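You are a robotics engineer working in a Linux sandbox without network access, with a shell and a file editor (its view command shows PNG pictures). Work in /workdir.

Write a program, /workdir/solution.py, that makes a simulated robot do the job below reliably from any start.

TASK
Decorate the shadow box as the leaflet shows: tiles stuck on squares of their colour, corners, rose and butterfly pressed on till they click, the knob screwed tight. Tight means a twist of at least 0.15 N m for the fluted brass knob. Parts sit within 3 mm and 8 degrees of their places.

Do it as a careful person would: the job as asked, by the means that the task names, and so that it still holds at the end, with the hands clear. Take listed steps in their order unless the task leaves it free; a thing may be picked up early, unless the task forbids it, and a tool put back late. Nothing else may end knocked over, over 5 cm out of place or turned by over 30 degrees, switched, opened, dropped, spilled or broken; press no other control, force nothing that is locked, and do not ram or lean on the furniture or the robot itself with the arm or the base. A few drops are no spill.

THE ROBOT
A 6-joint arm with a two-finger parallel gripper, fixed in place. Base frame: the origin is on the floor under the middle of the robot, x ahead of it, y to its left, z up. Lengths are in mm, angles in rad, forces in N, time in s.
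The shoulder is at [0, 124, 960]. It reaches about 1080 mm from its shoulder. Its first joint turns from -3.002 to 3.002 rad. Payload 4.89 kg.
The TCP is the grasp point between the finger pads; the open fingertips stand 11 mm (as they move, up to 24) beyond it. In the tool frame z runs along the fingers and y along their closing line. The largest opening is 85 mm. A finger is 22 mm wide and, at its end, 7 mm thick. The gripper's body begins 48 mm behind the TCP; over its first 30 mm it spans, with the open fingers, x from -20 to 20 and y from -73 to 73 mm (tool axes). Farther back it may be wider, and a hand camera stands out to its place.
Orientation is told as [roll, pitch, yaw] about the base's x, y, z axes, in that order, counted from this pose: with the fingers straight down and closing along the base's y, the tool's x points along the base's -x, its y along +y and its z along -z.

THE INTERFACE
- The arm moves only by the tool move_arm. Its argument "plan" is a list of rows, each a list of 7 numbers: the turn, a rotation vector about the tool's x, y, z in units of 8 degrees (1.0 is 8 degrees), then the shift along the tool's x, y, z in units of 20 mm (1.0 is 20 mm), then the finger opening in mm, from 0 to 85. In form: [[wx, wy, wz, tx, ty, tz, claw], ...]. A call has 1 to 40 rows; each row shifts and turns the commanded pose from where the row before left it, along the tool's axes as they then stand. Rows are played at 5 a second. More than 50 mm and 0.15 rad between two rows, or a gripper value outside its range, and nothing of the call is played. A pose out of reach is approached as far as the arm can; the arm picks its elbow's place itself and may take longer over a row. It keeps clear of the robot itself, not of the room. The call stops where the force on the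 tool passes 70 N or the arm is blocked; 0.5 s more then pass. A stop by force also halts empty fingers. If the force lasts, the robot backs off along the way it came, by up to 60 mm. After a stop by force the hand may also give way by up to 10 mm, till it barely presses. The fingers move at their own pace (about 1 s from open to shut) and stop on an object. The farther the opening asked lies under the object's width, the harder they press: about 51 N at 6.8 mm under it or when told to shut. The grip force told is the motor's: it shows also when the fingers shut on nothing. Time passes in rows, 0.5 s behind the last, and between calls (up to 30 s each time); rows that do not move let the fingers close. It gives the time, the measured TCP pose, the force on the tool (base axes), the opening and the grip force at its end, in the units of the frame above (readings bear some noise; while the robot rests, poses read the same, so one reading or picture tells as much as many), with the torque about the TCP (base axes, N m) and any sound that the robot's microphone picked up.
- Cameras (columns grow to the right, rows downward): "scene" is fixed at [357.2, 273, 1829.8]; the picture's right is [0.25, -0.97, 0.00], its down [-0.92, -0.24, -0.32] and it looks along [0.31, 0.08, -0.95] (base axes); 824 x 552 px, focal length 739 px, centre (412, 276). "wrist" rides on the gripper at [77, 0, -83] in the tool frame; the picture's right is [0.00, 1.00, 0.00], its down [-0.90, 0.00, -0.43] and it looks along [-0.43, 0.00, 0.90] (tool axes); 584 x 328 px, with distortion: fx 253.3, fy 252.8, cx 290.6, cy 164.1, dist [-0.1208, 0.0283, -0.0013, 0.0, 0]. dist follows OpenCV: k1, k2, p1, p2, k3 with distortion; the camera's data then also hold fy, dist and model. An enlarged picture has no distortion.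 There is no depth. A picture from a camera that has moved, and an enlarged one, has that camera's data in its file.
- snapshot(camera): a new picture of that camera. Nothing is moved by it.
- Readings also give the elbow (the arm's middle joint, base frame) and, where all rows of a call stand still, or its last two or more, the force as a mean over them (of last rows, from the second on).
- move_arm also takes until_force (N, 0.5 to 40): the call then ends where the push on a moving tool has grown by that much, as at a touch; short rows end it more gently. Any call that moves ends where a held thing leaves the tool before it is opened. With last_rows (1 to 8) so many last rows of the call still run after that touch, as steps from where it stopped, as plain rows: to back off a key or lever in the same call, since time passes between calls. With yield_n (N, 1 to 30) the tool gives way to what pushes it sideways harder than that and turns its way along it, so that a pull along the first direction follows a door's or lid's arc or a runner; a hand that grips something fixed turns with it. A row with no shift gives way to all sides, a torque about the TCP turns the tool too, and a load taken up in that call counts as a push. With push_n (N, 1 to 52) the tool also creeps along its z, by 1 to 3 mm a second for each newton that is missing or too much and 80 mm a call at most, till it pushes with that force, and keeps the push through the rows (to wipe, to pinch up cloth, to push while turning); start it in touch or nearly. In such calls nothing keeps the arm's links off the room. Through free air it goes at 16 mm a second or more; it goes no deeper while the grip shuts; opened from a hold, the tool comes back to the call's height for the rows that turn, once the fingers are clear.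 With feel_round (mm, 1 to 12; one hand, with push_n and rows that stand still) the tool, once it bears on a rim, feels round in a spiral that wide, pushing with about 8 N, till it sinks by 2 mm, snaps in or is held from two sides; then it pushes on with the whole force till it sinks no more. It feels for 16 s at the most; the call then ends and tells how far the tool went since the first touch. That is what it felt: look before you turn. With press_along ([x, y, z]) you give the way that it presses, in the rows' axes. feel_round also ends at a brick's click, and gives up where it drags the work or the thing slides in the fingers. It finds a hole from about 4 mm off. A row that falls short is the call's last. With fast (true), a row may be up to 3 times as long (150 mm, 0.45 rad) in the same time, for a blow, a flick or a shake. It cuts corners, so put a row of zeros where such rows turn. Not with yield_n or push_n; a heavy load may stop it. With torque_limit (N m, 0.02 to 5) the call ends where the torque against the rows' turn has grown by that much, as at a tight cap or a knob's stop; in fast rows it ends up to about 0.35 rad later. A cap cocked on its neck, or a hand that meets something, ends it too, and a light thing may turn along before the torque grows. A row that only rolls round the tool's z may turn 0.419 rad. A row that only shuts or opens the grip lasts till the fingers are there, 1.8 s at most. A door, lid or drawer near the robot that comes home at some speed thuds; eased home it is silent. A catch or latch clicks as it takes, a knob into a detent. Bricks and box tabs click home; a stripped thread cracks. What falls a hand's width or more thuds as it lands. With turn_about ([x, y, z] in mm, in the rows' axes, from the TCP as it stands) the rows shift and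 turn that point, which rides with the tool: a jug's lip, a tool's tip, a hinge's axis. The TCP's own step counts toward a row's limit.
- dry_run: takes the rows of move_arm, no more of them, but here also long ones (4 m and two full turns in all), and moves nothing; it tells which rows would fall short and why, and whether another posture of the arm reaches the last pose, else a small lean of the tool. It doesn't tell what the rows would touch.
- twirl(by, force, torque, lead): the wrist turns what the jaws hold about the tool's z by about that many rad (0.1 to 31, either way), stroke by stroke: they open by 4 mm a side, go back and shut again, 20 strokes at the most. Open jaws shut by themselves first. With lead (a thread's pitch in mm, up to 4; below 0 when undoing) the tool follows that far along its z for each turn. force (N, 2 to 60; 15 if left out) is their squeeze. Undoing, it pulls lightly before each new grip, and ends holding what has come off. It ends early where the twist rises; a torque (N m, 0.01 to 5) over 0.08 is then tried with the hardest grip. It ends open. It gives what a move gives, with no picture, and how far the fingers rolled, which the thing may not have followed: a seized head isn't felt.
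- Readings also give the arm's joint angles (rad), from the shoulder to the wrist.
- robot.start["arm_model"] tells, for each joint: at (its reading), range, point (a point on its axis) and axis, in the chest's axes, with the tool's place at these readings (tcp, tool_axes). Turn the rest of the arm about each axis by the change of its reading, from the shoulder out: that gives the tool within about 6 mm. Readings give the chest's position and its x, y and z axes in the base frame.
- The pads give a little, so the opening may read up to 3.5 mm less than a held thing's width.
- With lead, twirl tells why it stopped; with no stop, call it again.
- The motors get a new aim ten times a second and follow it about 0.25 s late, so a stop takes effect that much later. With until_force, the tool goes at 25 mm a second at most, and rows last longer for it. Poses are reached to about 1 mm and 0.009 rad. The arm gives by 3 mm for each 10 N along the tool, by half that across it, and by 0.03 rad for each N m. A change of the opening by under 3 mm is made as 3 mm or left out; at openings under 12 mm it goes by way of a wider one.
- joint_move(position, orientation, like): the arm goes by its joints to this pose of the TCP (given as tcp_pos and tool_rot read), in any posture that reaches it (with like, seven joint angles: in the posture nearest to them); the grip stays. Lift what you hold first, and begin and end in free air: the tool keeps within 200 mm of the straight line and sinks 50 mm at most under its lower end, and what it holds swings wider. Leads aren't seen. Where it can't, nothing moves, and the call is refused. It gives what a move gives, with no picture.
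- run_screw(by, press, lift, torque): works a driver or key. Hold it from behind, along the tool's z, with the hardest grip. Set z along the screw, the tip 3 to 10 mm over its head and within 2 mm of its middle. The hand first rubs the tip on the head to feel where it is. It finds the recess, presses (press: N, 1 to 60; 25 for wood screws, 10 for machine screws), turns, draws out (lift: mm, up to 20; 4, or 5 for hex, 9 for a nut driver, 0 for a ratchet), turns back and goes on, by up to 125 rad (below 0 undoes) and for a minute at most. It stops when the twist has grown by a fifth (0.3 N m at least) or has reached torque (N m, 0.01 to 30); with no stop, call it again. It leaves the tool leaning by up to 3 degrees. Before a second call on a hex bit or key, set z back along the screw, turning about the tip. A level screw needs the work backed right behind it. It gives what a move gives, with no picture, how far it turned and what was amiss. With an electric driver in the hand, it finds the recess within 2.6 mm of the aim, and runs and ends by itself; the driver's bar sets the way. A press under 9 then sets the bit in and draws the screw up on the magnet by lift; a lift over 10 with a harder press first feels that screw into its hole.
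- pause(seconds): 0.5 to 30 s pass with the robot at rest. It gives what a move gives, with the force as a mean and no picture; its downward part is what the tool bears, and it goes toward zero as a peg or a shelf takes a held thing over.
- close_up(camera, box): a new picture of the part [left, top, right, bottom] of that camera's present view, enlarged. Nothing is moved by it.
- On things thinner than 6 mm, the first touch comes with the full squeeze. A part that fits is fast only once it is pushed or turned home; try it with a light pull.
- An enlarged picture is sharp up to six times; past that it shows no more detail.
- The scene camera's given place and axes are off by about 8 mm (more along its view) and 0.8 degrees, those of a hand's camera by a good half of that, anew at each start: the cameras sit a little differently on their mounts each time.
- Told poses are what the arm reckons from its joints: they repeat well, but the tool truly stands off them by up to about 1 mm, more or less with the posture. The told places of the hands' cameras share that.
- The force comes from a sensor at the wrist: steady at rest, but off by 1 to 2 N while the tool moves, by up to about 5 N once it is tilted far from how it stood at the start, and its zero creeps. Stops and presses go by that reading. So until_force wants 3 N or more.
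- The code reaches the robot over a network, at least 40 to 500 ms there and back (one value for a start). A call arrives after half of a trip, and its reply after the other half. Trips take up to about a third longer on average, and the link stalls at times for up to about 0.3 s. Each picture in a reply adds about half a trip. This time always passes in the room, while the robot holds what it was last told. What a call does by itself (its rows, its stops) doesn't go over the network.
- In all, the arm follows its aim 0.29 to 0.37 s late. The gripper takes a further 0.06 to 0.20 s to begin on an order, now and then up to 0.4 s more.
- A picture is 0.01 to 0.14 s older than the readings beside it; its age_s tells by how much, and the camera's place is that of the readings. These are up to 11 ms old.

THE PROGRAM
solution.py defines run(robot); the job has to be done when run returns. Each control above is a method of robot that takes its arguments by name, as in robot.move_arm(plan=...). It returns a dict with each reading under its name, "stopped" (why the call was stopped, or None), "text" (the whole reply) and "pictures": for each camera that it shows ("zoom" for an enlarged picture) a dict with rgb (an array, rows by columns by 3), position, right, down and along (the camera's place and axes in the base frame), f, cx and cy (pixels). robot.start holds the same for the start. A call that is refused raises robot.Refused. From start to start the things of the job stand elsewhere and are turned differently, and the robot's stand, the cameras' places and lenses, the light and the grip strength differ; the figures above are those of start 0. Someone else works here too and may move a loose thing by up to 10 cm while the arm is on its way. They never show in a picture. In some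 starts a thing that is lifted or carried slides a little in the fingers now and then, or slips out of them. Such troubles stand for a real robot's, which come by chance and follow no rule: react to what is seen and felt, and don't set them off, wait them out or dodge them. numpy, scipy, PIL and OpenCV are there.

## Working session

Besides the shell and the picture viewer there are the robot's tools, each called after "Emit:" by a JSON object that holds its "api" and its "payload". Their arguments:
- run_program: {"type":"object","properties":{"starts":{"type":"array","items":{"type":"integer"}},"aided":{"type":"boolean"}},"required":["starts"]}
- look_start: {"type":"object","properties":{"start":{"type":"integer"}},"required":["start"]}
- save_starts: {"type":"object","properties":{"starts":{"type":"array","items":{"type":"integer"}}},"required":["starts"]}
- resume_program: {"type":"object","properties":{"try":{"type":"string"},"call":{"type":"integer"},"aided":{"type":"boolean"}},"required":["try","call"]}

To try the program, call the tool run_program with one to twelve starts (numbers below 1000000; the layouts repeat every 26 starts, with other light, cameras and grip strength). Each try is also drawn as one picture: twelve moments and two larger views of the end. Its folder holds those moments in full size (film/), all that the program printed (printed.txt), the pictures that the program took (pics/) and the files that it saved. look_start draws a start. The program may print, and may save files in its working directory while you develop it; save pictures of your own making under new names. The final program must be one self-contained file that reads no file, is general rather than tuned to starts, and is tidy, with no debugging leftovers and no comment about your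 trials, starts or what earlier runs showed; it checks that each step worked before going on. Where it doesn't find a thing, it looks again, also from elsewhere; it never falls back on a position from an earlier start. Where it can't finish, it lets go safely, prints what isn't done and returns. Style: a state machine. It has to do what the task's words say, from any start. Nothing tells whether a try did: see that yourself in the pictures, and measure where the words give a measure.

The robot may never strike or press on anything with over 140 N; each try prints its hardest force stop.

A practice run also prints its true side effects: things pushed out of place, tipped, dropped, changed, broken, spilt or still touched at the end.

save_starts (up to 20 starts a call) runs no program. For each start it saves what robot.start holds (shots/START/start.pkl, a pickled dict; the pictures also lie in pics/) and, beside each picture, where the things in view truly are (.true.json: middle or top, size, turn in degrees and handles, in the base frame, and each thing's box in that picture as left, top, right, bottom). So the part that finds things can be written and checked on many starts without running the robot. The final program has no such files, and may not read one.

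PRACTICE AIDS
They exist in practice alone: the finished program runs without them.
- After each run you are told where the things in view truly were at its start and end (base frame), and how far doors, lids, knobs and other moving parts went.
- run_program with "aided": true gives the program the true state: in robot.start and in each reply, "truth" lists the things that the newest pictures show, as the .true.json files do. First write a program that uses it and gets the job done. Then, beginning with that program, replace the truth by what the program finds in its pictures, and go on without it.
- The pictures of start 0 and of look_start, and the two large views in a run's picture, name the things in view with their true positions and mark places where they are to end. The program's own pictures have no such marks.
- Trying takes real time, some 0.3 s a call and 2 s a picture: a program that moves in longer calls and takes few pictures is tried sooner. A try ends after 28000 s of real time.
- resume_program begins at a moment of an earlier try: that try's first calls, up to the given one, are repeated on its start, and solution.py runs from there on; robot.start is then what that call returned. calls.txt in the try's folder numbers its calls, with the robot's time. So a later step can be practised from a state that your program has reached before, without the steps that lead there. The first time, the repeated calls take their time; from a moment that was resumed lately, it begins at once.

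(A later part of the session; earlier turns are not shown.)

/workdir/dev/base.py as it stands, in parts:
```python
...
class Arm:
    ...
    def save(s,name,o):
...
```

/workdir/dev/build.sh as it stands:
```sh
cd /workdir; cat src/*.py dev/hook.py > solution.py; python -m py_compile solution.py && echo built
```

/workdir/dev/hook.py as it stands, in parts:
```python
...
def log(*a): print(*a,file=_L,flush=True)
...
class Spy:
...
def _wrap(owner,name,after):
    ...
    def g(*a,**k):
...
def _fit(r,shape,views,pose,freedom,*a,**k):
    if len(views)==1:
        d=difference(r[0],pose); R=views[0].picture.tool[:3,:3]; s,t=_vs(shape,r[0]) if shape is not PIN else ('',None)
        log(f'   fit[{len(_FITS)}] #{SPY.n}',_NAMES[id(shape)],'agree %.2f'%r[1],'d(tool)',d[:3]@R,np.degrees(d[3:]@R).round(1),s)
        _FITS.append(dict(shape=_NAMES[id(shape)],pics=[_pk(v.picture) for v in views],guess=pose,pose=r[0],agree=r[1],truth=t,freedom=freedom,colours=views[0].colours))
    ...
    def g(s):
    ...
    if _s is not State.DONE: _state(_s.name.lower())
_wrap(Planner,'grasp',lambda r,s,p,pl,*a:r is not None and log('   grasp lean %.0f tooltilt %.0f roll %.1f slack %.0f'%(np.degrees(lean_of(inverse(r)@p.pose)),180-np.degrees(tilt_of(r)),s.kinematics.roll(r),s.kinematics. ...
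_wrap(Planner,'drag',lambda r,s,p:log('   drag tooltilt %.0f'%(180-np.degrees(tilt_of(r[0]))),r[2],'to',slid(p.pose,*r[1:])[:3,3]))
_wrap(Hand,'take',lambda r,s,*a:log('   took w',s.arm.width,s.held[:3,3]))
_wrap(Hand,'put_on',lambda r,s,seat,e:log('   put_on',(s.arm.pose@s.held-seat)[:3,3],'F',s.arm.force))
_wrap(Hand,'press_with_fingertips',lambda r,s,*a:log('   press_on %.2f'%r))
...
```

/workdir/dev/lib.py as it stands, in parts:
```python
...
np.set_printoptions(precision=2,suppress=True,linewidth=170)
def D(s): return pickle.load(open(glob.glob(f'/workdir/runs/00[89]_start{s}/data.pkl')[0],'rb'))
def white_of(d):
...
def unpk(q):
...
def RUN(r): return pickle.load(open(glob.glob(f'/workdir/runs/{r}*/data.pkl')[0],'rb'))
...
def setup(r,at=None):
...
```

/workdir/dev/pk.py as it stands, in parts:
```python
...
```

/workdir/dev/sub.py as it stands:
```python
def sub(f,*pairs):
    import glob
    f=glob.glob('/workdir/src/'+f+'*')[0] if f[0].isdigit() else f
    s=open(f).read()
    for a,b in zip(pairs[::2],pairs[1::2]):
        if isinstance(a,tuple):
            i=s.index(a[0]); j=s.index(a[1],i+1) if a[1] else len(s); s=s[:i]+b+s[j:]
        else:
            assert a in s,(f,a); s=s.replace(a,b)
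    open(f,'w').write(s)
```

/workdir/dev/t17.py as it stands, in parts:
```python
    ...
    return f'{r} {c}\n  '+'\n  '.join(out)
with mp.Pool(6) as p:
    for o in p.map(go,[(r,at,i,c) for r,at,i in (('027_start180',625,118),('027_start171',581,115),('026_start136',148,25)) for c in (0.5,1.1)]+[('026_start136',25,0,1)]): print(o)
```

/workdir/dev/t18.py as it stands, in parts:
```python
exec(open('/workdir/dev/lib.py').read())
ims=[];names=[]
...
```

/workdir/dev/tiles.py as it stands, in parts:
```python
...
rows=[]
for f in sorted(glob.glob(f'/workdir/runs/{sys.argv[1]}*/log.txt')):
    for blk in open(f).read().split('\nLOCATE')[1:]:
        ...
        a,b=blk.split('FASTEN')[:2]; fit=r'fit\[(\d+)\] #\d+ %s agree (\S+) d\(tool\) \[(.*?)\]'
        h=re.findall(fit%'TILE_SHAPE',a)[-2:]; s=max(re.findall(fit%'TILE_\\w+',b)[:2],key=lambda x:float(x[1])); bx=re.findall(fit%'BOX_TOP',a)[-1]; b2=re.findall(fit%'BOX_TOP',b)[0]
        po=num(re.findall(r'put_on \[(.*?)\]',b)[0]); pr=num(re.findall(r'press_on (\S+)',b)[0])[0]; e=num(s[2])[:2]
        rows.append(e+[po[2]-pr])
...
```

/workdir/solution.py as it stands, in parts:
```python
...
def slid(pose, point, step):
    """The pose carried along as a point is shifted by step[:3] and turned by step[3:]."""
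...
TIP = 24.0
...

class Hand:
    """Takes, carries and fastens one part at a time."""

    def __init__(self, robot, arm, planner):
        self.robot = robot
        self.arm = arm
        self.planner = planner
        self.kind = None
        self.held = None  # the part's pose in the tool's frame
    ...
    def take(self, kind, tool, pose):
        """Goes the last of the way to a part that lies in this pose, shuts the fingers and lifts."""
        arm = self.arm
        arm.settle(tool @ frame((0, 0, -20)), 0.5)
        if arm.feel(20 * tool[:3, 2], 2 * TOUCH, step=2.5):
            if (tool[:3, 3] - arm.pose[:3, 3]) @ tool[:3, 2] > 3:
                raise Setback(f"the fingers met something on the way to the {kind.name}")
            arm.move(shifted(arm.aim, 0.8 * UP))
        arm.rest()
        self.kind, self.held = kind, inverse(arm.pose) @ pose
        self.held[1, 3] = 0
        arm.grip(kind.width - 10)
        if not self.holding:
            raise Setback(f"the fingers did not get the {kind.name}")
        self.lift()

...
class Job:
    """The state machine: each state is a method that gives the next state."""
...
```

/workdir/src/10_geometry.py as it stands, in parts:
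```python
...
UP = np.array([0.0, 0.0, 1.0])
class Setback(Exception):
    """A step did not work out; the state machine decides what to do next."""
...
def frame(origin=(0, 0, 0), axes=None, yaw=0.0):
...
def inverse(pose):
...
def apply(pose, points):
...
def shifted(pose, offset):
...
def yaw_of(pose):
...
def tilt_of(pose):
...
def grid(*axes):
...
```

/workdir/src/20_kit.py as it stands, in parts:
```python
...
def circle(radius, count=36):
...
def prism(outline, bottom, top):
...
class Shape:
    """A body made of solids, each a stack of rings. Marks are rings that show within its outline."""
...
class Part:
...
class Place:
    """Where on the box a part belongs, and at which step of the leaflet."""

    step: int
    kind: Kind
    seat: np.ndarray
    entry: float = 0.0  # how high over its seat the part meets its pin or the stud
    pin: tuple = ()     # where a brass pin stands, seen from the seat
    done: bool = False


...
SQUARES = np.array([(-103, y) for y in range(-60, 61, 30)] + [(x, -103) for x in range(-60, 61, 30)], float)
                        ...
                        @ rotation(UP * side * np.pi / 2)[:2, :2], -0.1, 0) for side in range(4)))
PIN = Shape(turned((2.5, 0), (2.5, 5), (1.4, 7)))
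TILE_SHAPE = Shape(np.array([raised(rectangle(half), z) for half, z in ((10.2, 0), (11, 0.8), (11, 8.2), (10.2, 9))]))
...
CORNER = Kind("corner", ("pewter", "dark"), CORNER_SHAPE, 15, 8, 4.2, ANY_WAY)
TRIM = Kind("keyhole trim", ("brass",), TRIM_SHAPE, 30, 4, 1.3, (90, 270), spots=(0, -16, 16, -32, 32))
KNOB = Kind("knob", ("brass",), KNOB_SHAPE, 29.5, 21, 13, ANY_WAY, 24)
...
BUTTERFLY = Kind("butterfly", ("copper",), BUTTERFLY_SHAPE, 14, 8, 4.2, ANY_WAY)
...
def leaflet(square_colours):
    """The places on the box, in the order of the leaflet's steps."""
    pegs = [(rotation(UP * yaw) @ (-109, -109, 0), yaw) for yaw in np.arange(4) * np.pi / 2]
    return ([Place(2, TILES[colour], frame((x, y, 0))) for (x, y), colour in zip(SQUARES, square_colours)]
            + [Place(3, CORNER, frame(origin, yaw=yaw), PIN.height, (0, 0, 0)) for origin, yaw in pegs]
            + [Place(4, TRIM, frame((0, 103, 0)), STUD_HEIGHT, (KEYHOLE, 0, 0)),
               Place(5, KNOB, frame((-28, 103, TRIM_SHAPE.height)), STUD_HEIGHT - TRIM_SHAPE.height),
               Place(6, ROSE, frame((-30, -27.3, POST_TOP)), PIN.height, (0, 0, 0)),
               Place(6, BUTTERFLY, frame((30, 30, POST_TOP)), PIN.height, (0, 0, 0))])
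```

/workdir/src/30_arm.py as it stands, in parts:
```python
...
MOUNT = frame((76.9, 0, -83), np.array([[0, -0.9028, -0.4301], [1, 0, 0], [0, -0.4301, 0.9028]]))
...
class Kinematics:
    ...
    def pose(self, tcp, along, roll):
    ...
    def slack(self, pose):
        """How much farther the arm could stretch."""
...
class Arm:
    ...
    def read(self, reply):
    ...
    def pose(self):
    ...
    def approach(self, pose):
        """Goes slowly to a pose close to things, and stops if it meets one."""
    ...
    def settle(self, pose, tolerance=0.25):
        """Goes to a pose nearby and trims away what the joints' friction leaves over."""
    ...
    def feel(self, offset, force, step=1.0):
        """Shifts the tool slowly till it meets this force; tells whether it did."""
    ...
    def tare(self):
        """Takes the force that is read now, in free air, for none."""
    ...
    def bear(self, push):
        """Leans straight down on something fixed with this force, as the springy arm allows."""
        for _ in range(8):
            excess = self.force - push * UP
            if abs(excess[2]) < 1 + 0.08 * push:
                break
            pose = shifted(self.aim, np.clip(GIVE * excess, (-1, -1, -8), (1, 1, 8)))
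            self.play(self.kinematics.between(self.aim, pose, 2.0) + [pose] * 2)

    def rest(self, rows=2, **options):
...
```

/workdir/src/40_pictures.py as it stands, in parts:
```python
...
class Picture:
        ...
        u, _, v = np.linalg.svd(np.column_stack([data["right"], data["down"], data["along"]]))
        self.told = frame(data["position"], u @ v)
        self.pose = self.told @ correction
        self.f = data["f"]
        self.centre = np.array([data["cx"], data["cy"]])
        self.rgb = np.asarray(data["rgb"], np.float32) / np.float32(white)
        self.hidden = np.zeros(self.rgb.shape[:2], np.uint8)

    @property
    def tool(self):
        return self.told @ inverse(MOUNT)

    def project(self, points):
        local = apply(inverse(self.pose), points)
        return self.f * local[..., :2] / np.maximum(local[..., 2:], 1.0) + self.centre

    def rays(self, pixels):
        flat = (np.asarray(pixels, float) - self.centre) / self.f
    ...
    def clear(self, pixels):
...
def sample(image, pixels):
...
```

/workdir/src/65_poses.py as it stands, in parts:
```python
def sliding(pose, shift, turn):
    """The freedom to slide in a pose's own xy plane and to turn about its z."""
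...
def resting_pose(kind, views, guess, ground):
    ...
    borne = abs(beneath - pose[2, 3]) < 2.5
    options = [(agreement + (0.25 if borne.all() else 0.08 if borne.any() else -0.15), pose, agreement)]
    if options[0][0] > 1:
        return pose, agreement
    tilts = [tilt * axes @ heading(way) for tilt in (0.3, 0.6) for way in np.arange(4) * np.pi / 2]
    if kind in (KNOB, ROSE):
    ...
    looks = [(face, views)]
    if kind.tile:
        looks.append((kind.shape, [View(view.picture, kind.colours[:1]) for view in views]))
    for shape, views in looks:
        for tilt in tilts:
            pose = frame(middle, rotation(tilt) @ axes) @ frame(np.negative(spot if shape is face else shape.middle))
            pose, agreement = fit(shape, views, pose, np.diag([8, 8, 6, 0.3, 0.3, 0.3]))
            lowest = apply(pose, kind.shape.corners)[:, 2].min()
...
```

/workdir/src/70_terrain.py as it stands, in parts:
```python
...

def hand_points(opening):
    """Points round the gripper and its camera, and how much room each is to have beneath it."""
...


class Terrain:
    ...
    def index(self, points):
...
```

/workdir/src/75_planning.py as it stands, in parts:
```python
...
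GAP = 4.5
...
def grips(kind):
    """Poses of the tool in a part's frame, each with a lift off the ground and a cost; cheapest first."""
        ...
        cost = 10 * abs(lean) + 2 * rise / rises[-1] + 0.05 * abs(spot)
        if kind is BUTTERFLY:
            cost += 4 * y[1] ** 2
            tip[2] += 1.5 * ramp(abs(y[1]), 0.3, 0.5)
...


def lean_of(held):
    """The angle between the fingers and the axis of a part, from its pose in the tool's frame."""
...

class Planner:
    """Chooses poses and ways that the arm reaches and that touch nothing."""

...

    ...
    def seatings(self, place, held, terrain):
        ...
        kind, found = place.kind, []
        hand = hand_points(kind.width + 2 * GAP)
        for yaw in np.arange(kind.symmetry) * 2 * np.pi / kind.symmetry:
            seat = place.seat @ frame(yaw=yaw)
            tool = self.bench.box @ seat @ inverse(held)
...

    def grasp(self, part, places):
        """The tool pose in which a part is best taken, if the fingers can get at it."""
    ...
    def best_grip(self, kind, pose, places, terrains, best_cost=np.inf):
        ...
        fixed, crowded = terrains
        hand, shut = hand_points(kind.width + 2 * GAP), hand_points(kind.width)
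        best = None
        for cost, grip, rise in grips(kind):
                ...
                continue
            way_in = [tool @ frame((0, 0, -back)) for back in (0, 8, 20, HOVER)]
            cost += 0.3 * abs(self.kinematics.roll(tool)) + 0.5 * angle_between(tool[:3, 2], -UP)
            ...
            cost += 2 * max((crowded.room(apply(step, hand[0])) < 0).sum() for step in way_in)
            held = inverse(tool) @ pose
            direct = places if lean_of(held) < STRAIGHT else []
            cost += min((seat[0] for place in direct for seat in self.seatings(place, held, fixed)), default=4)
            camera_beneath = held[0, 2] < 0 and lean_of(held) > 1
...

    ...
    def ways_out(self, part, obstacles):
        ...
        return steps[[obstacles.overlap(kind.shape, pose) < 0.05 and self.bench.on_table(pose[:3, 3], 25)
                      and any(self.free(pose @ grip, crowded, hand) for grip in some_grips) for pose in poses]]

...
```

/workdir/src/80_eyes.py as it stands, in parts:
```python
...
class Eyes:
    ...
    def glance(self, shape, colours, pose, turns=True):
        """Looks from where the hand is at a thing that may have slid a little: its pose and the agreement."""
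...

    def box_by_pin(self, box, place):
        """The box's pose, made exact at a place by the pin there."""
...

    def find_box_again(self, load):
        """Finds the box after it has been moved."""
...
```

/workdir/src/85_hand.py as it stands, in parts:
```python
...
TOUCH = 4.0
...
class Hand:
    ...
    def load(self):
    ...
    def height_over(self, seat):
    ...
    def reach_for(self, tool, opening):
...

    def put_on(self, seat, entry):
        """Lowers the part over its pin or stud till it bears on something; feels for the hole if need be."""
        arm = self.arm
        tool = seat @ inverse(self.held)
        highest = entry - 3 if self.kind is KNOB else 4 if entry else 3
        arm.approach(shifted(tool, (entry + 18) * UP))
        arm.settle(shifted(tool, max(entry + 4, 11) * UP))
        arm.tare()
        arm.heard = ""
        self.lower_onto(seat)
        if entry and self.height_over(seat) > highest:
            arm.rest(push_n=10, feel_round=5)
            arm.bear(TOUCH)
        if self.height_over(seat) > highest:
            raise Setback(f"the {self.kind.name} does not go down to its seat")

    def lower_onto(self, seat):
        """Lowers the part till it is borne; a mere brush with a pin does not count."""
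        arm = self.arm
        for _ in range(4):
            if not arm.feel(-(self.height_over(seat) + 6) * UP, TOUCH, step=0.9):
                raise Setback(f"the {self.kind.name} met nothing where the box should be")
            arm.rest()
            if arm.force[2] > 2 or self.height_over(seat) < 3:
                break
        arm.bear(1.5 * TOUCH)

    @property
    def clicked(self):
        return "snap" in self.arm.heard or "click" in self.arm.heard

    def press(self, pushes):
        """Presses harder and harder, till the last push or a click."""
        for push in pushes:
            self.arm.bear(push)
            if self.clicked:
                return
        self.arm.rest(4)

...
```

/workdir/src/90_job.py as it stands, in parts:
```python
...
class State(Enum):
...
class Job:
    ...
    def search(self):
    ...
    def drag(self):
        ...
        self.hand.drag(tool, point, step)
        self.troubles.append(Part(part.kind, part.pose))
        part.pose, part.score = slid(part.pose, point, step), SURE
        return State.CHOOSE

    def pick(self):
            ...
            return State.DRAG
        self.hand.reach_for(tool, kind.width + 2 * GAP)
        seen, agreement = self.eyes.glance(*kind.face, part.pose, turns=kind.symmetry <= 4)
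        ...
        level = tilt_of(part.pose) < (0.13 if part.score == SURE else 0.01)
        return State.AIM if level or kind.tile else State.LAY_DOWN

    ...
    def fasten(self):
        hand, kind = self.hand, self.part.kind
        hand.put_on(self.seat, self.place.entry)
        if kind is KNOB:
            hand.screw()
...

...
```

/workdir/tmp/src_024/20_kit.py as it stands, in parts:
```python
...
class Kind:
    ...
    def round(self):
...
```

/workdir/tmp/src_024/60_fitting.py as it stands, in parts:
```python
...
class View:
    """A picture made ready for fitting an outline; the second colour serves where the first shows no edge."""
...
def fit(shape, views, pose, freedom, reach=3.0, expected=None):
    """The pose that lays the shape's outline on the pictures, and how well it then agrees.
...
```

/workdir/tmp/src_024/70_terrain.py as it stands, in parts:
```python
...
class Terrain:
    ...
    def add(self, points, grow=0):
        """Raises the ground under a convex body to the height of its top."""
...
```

View /workdir/tmp/a.png

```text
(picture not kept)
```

```bash
cd /workdir; cat > dev/t19.py <<'E'
exec(open('/workdir/dev/lib.py').read())
import re
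DOT=Shape(prism(circle(3.8),-0.1,0))
rows=[]
for r in sorted(glob.glob('/workdir/runs/027_*')):
    d=pickle.load(open(r+'/data.pkl','rb')); F=d['fits']; log=open(r+'/log.txt').read()
    for i,f in enumerate(F[:-5]):
        if f['shape']=='BOX_TOP' and [g['shape'] for g in F[i+1:i+4]]==['TILE_SHAPE','TILE_SHAPE','BOX_TOP']:
            s=max(F[i+4:i+6],key=lambda g:g['agree']); local=apply(inverse(F[i+3]['pose']),s['guess'][:3,3]); seat=f['pose']@frame(local)
            p=unpk(f['pics'][0]); R=p.tool[:3,:3]
            seen,a=fit(DOT,[View(p,('dark',))],seat,sliding(seat,2,1e-4),2.0)
            put=np.array([float(x) for x in re.findall(r'put_on \[(.*?)\]',log[log.index(f'fit[{i}]'):])[0].split()])
            rows.append(np.r_[a,((seen-seat)[:3,3]@R)[:2],((s['guess']-seat)[:3,3]@R)[:2],((s['pose']-seat)[:3,3]@R)[:2],put@R])
rows=np.array(rows); np.save('tmp/rows.npy',rows)
print(len(rows),'agree',np.sort(rows[:,0])[:5]); dot,chk,tile,put=rows[:,1:3],rows[:,3:5],rows[:,5:7],rows[:,7:]
for n,v in dict(dot=dot,check_box=chk,tile=tile,tile_dot=tile-dot,chk_dot=chk-dot,put=put,tile_put=tile-put[:,:2]).items(): print(n,v.mean(0),v.std(0),abs(v).max(0))
print(np.sort(-put[:,2])[[0,1,2,3,5,10,60,-10,-8,-6,-5,-4,-3,-2,-1]]); print(rows[:10])
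E
python3 dev/t19.py
```

```text
121 agree [0.4  0.41 0.41 0.42 0.42]
dot [-0.06 -0.07] [0.18 0.17] [0.7  0.88]
check_box [ 0.02 -0.05] [0.32 0.26] [1.07 1.02]
tile [-0.31  0.22] [0.62 0.54] [2.22 1.31]
tile_dot [-0.25  0.29] [0.65 0.6 ] [2.08 1.96]
chk_dot [0.09 0.02] [0.32 0.22] [0.98 0.94]
put [-0.13  0.   -0.35] [0.37 0.33 0.52] [1.12 0.76 2.57]
tile_put [-0.18  0.22] [0.47 0.4 ] [2.04 1.08]
[-1.55 -0.93 -0.89 -0.46 -0.41 -0.2   0.32  0.84  0.88  0.99  1.05  1.8   1.82  2.22  2.57]
[[ 0.52 -0.23 -0.09 -0.14  0.14 -0.53  0.63 -0.53 -0.07 -0.01]
 [ 0.43 -0.61 -0.16  0.22  0.13 -0.06  0.89 -0.43 -0.07  0.19]
 [ 0.6  -0.22 -0.12  0.39  0.09  1.15  0.57  0.84 -0.14 -0.11]
 [ 0.6  -0.7  -0.66 -1.07 -0.27  0.57  1.31 -0.21  0.58 -0.17]
 [ 0.6  -0.01 -0.44  0.34 -0.72 -0.    0.25 -0.33 -0.75  0.01]
 [ 0.45 -0.5  -0.39 -0.82 -0.45  0.64  1.15 -0.05  0.51  0.16]
 [ 0.6   0.02 -0.88 -0.05 -1.02  0.37  0.82 -0.05  0.49  0.35]
 [ 0.6  -0.05 -0.04 -0.34  0.02 -1.46  0.56 -0.76  0.05 -0.05]
 [ 0.46 -0.28 -0.3   0.15 -0.02 -0.61  0.75 -0.35 -0.03 -0.04]
 [ 0.43  0.1   0.    0.09 -0.16 -0.16  0.67  0.02  0.22  0.35]]
```

```bash
cd /workdir; awk '/^LOCATE.*keyhole/{f=1} f' runs/027_start176/log.txt | grep -v "survey #\|SEARCH\|_SHAPE\|PIN\|bear\|FASTEN\|AIM" | cut -c1-150 | head -44; cat > dev/t20.py <<'E'
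exec(open('/workdir/dev/lib.py').read())
for r in ('027_start167','027_start172','027_start175'):
    f=RUN(r)['fits'][2]; p=unpk(f['pics'][0]); out=[]
    for xy in SQUARES:
        c=apply(f['pose'],(*xy,0)); o=grid(np.arange(-8,8,.2),np.arange(-8,8,.2),[0]); px=p.project(c+o)
        if not p.clear(px).all(): continue
        v=sample(p.rgb.mean(2),px[None])[0]; out.append(np.sqrt((v<(np.percentile(v,5)+np.median(v))/2).sum()*.04/np.pi))
    print(np.round(out,2))
E
python3 dev/t20.py
```

```text
LOCATE #565 keyhole trim
   locate[112] #569 keyhole trim agree 0.99 [738.8 725.1 735.9] yaw 117 tilt 14.1 | truth d [ 0.57 -0.8  -1.17] yaw 0.1 tilt 10
  DRAG #569 
   drag tooltilt 26 [-12.5   21.65   0.    -0.    -0.    -0.8 ] to [726.64 747.85 735.92]
   #575 move_arm {'push_n': 5.0} z771.9 F [-1.2, -1.4, 5.3] M [-0.18, -0.33, -0.11] w 0.0 
LOCATE #576 keyhole trim
   locate[113] #580 keyhole trim agree 1.00 [733.  740.5 736.8] yaw 109 tilt 15.1 | truth d [-0.2  -1.49 -1.27] yaw 0.2 tilt 13
  DRAG #580 
   drag tooltilt 26 [-25.    0.    0.   -0.   -0.   -0.8] to [739.44 739.6  736.83]
   #586 move_arm {'push_n': 5.0} z770.0 F [2.0, 0.2, 6.3] M [-0.12, -0.19, -0.06] w 0.0 
LOCATE #587 keyhole trim
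   locate[114] #591 keyhole trim agree 0.97 [722.  740.1 736.4] yaw -76 tilt 15.3 | truth d [-0.25 -0.91 -1.71] yaw -179.8 tilt 14
  DRAG #591 
   drag tooltilt 17 [-25.    0.    0.   -0.   -0.   -0.8] to [728.16 736.5  736.4 ]
   #597 move_arm {'push_n': 5.0} z772.0 F [1.7, 0.5, 6.4] M [-0.12, -0.19, -0.03] w 0.0 
LOCATE #598 keyhole trim
   locate[115] #602 keyhole trim agree 0.99 [714.  741.1 736.3] yaw 104 tilt 15.9 | truth d [-0.21 -0.83 -1.77] yaw -0.3 tilt 14
  DRAG #602 
   drag tooltilt 34 [21.65 12.5   0.   -0.   -0.   -0.4 ] to [719.87 753.68 736.34]
   #608 move_arm {'push_n': 5.0} z755.1 F [-0.9, 0.9, -0.4] M [-0.09, -0.3, -0.14] w 0.0 
LOCATE #609 keyhole trim
   locate[116] #613 keyhole trim agree 0.99 [716.7 741.4 736.1] yaw -78 tilt 14.9 | truth d [ 0.44 -1.58 -1.03] yaw 179.4 tilt 13
  DRAG #613 
   drag tooltilt 34 [21.65 12.5   0.   -0.   -0.   -0.4 ] to [722.55 754.23 736.07]
   #621 move_arm {'push_n': 5.0} z762.0 F [-3.9, -0.5, 6.1] M [-0.12, -0.24, -0.13] w 0.0 
LOCATE #622 keyhole trim
   locate[117] #626 keyhole trim agree 1.00 [732.9 754.4 729.4] yaw 95 tilt 0.0 | truth d [-0.1  -1.64 -1.58] yaw 0.3 tilt 0
  DRAG #626 
   drag tooltilt 26 [ 12.5  -21.65   0.    -0.    -0.    -0.8 ] to [775.09 723.26 729.42]
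   #632 move_arm {'push_n': 5.0} z764.0 F [-3.2, 2.0, 5.2] M [-0.17, -0.23, -0.12] w 0.0 
LOCATE #633 keyhole trim
   locate[118] #638 keyhole trim agree 0.99 [748.1 741.3 729.6] yaw 89 tilt 0.0 | truth d [ 0.1  -1.66 -1.41] yaw -0.4 tilt 0
  DRAG #638 
   drag tooltilt 34 [25.   0.   0.  -0.  -0.  -0.4] to [773.1  741.34 729.59]
   #645 move_arm {'push_n': 5.0} z763.8 F [-5.1, 1.0, 6.0] M [-0.2, -0.3, -0.2] w 0.0 
LOCATE #646 keyhole trim
   locate[119] #650 keyhole trim agree 0.97 [772.1 742.6 729.4] yaw 75 tilt 0.0 | truth d [ 0.09 -1.43 -1.57] yaw -0.1 tilt 0
  DRAG #650 
   drag tooltilt 26 [-12.5  -21.65   0.    -0.    -0.    -0.8 ] to [784.12 701.71 729.43]
   #657 move_arm {'push_n': 5.0} z761.6 F [-0.8, 3.1, 6.3] M [0.02, -0.25, -0.04] w 0.0 
LOCATE #658 keyhole trim
   locate[120] #662 keyhole trim agree 0.96 [769.2 727.8 729.2] yaw 70 tilt 0.0 | truth d [ 0.25 -0.22 -1.76] yaw 0.3 tilt 0
  DRAG #662 
   drag tooltilt 52 [25.   0.   0.  -0.  -0.  -0.4] to [780.65 736.01 729.24]
[3.9  3.9  3.84 4.14 3.93 3.86 3.86 3.87 3.92]
[3.67 3.7  3.69 3.74 3.75 3.69 3.69 3.62 3.8 ]
[3.97 3.94 3.91]
```

```bash
cd /workdir; cp -r src tmp/src_027; cat > tmp/e.py <<'E'
exec(open('/workdir/dev/sub.py').read())
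sub('20',
'''PIN = Shape(''','''DOT = Shape(prism(circle(3.8), -0.1, 0))
PIN = Shape(''',
'''TRIM_SHAPE, 30, 4, 1.3, (90, 270), spots=(0, -16, 16, -32, 32))''',
'''TRIM_SHAPE, 30, 4, 1.3, (*range(45, 136, 15), *range(225, 316, 15)),
            spots=(0, -14, 14, -28, 28))''')
sub('30',
'''        for _ in range(8):
            excess = self.force - push * UP
            if abs(excess[2]) < 1 + 0.08 * push:
''','''        heard = self.heard
        for _ in range(8):
            excess = self.force - push * UP
            if abs(excess[2]) < 1 + 0.08 * push or self.heard != heard:
''',
'as the springy arm allows."""','unless a sound comes first."""')
sub('75',
'''        if kind is BUTTERFLY:
''','''        if kind is TRIM:
            cost += 16 * abs(y[0])
        if kind is BUTTERFLY:
''',
'''class Planner:''','''def opening_for(kind, held):
    """How wide the fingers open to go round a part. A trim that lies askew is turned square as they shut."""
    skew = np.arcsin(abs(held[1, 0])) if kind is TRIM else 0
    return round((kind.width + 2 * GAP + 14 * np.sin(skew)) / np.cos(skew), 1)


class Planner:''',
'''        hand, shut = hand_points(kind.width + 2 * GAP), hand_points(kind.width)
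''','''        shut = hand_points(kind.width)
''',
'''            way_in = [tool''','''            held = inverse(tool) @ pose
            hand = hand_points(opening_for(kind, held))
            way_in = [tool''',
'''            held = inverse(tool) @ pose
            direct''','''            direct''',
'''        hand = hand_points(kind.width + 2 * GAP)
        some_grips = [shifted(grip, rise * UP) for _, grip, rise in grips(kind)[::29]]
''','''        some_grips = [(shifted(grip, rise * UP), hand_points(opening_for(kind, inverse(grip))))
                      for _, grip, rise in grips(kind)[::1 + len(grips(kind)) // 120]]
''','for grip in some_grips) for pose in poses]]','for grip, hand in some_grips) for pose in poses]]')
sub('70','def hand_points','@lru_cache(maxsize=64)\ndef hand_points')
sub('80',
('    def box_by_pin','    def find_box_again'),
'''    def box_by_mark(self, box, place):
        """The box's pose, made exact at a place by the pin or the printed dot there."""
        if place.kind is KNOB:
            return box
        mark = box @ place.seat @ frame(place.pin)
        seen, agreement = self.glance(DOT if place.kind.tile else PIN, ("dark",), mark, turns=False)
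        return shifted(box, seen[:3, 3] - mark[:3, 3]) if agreement > 0.8 else box

''')
sub('20','''    entry: float = 0.0  # how high over its seat the part meets its pin or the stud
    pin: tuple = ()     # where''','''    entry: float = 0.0      # how high over its seat the part meets its pin or the stud
    pin: tuple = (0, 0, 0)  # where''','PIN.height, (0, 0, 0))','PIN.height)')
sub('85',
('    def put_on','    @property\n    def clicked'),
'''    def put_on(self, seat, entry):
        """Lowers the part over its pin or stud, and feels for the hole if need be."""
        arm = self.arm
        highest = entry - 3 if self.kind is KNOB else 4
        self.lower_onto(seat, entry)
        if self.height_over(seat) > highest:
            arm.rest(push_n=10, feel_round=5)
            arm.bear(TOUCH)
        if self.height_over(seat) > highest:
            raise Setback(f"the {self.kind.name} does not go down to its seat")

    def set_tile(self, seat):
        """Sets a tile on its square. The touch tells how far it has slid along the camera's line of sight."""
        self.lower_onto(seat)
        height, sight = self.height_over(seat), self.held[:3, 3] - MOUNT[:3, 3]
        if height > 6:
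            raise Setback(f"the {self.kind.name} does not go down to its square")
        miss = (seat - self.arm.pose @ shifted(self.held, sight * height / sight[2]))[:3, 3]
        if np.linalg.norm(miss) > 1.3:
            self.lower_onto(shifted(seat, miss))

    def lower_onto(self, seat, entry=0.0):
        """Lowers the part till it is borne; a mere brush with a pin does not count."""
        arm = self.arm
        tool = seat @ inverse(self.held)
        arm.approach(shifted(tool, (entry + 18) * UP))
        arm.settle(shifted(tool, max(entry + 4, 11) * UP))
        arm.tare()
        arm.heard = ""
        for _ in range(4):
            if not arm.feel(-(self.height_over(seat) + 6) * UP, TOUCH, step=0.9):
                raise Setback(f"the {self.kind.name} met nothing where the box should be")
            arm.rest()
            if arm.force[2] > 2 or self.height_over(seat) < 3:
                break
        arm.bear(1.5 * TOUCH)

''')
sub('90','box_by_pin','box_by_mark',
'''        hand.put_on(self.seat, self.place.entry)
''','''        if kind.tile:
            hand.set_tile(self.seat)
        else:
            hand.put_on(self.seat, self.place.entry)
''',
'''        self.troubles.append(Part(part.kind, part.pose))
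        part.pose, part.score''','''        part.pose, part.score''',
'''        self.hand.reach_for(tool, kind.width + 2 * GAP)''','''        opening = opening_for(kind, inverse(tool) @ part.pose)
        self.hand.reach_for(tool, opening)''',
'''        return State.AIM if level or kind.tile else''','''        askew = opening > kind.width + 3 * GAP
        return State.AIM if kind.tile or level and not askew else''')
sub('/workdir/dev/hook.py',"if shape is not PIN else","if shape not in (PIN,DOT) else",
"_wrap(Hand,'put_on',lambda r,s,seat,e:","_wrap(Hand,'lower_onto',lambda r,s,seat,e=0:",
"log('   grasp lean %.0f","log('   grasp open',opening_for(p.kind,inverse(r)@p.pose),'lean %.0f")
E
python3 tmp/e.py; cat > dev/t21.py <<'E'
exec(open('/workdir/dev/lib.py').read())
seen=set()
for r in sorted(glob.glob('/workdir/runs/02[2-9]_*'))[::-1]:
    r=r.split('/')[-1]; lay=int(r.split('start')[1])%26
    if lay in seen or not glob.glob(f'/workdir/runs/{r}/data.pkl'): continue
    import re
    m=re.search(r'LOCATE #(\d+) keyhole trim\n   locate\[(\d+)\] #\d+ keyhole trim agree (0.[7-9]|1)',open(f'/workdir/runs/{r}/log.txt').read())
    if not m: continue
    seen.add(lay); d,arm,b,pl=setup(r,int(m[1])); K=arm.kinematics; f=d['fits'][int(m[2])]
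    part=min([p for p in b.loose if p.kind is TRIM],key=lambda p:np.linalg.norm(p.pose[:3,3]-f['pose'][:3,3])); part.pose=f['pose']; t0=time.time(); g=pl.grasp(part,[])
    print(lay,r,m[1],apply(inverse(b.desk),part.pose[:3,3]).round(),'yaw %.0f tilt %.0f dist %.0f'%(np.degrees(yaw_of(part.pose)),np.degrees(tilt_of(part.pose)),np.linalg.norm((part.pose[:3,3]-K.base)[:2])),'NONE' if g is None else 'open %.0f lean %.0f slack %.0f'%(opening_for(TRIM,inverse(g)@part.pose),np.degrees(lean_of(inverse(g)@part.pose)),K.slack(g)),'%.0fs'%(time.time()-t0))
E
python3 dev/t21.py | sort -n;  sed -i "s/('026_start136',148,25))/('026_start136',148,25),('027_start176',565,112))/; s/mp.Pool(6)/mp.Pool(2)/" dev/t17.py; OMP_NUM_THREADS=1 python3 dev/t17.py
```

```text
0 026_start130 136 [106. 280.   9.] yaw -90 tilt 0 dist 968 open 39 lean 15 slack 6 0s
2 026_start132 134 [168. 314.   5.] yaw 143 tilt 6 dist 963 open 53 lean 30 slack 15 1s
3 026_start133 150 [149. 349.   8.] yaw -13 tilt 7 dist 1010 open 44 lean 40 slack 6 0s
6 026_start136 148 [157. 340.   7.] yaw 147 tilt 7 dist 1048 open 69 lean 50 slack 6 0s
7 026_start137 143 [106. 281.   8.] yaw 45 tilt 0 dist 802 open 39 lean 0 slack 124 0s
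11 027_start167 678 [151. 323.   8.] yaw -97 tilt 0 dist 1020 open 39 lean 40 slack 13 0s
12 026_start142 137 [193. 344.   1.] yaw 141 tilt 0 dist 1038 NONE 0s
13 027_start169 683 [ 68. 230.   8.] yaw 40 tilt 0 dist 710 open 39 lean 0 slack 218 0s
15 027_start171 581 [122. 287.   9.] yaw 149 tilt 0 dist 982 open 53 lean 30 slack 14 0s
16 027_start172 595 [208. 322.   1.] yaw -137 tilt 0 dist 999 open 39 lean 20 slack 7 0s
17 027_start173 566 [148. 272.   8.] yaw 144 tilt 7 dist 836 open 39 lean 0 slack 88 0s
18 027_start174 567 [156. 282.   6.] yaw -5 tilt 6 dist 966 open 39 lean 20 slack 10 0s
19 027_start175 539 [106. 280.   9.] yaw 90 tilt 0 dist 898 open 39 lean 0 slack 27 0s
20 027_start176 565 [150. 325.   7.] yaw 117 tilt 14 dist 993 open 69 lean 35 slack 8 0s
21 027_start177 585 [206. 329.   0.] yaw -166 tilt 0 dist 921 open 39 lean 0 slack 18 0s
22 027_start178 564 [140. 326.   8.] yaw 104 tilt 0 dist 990 open 44 lean 20 slack 9 0s
23 027_start179 572 [105. 280.   8.] yaw -90 tilt 0 dist 1003 open 44 lean 25 slack 7 0s
24 027_start180 625 [171. 335.   1.] yaw 85 tilt 0 dist 1052 open 69 lean 35 slack 10 1s
027_start180 0.5
  [171. 335.] 85 GRASP lean 35 slack 10
027_start180 1.1
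  [171. 335.] 85 GRASP lean 35 slack 10
027_start171 0.5
  [122. 287.] 149 GRASP lean 30 slack 14
027_start171 1.1
  [122. 287.] 149 GRASP lean 30 slack 14
026_start136 0.5
  [157. 340.] 147 GRASP lean 50 slack 6
026_start136 1.1
  [157. 340.] 147 GRASP lean 50 slack 6
027_start176 0.5
  [150. 325.] 117 GRASP lean 35 slack 8
027_start176 1.1
  [150. 325.] 117 GRASP lean 35 slack 8
026_start136 1
  [ 157. -257.] 81 spot 0 [ 38.97 -22.5   -0.  ] tilt 9 (0s)
  [ 192. -277.] 81 GRASP lean 10 slack 109
```

```bash
cd /workdir; cat > tmp/e.py <<'E'
exec(open('/workdir/dev/sub.py').read())
sub('85','''        self.kind, self.held = kind, inverse(arm.pose) @ pose
        self.held[1, 3] = 0
''','''        self.kind, self.held = kind, squared_up(kind, inverse(arm.pose) @ pose)
''','''class Hand:''','''def squared_up(kind, held):
    """A part's pose in the tool's frame once the pads have centred it, and turned it if it is long."""
    if kind is TRIM:
        held = slid(held, TIP * UP, np.r_[0, 0, 0, -np.arctan(held[1, 0] / held[1, 1]) * held[:3, 2]])
    return shifted(held, (0, -held[1, 3], 0))


class Hand:''')
sub('75','to go round a part. A trim that lies askew is turned square as they shut."""','to go round a part; the trim may be taken askew."""')
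E
python3 tmp/e.py; cat > dev/short2.py <<'E'

CAP=1500
_survey=Job.survey
def _s(j):
    r=_survey(j); b=j.bench
    b.places=b.places[1:3]+b.places[14:15]
    return r
Job.survey=_s
_once=set()
def once(k):
    if k in _once: return False
    _once.add(k); log('  FORCED',k); return True
_lo=Hand.lower_onto
def _l(s,seat,e=0): return _lo(s,shifted(seat,np.array([2,0,0])) if once('miss') else seat,e)
Hand.lower_onto=_l
TILT=True
E
sh dev/build.sh; cat dev/short2.py >> solution.py; python3 -c "import solution"
```

```text
built
```

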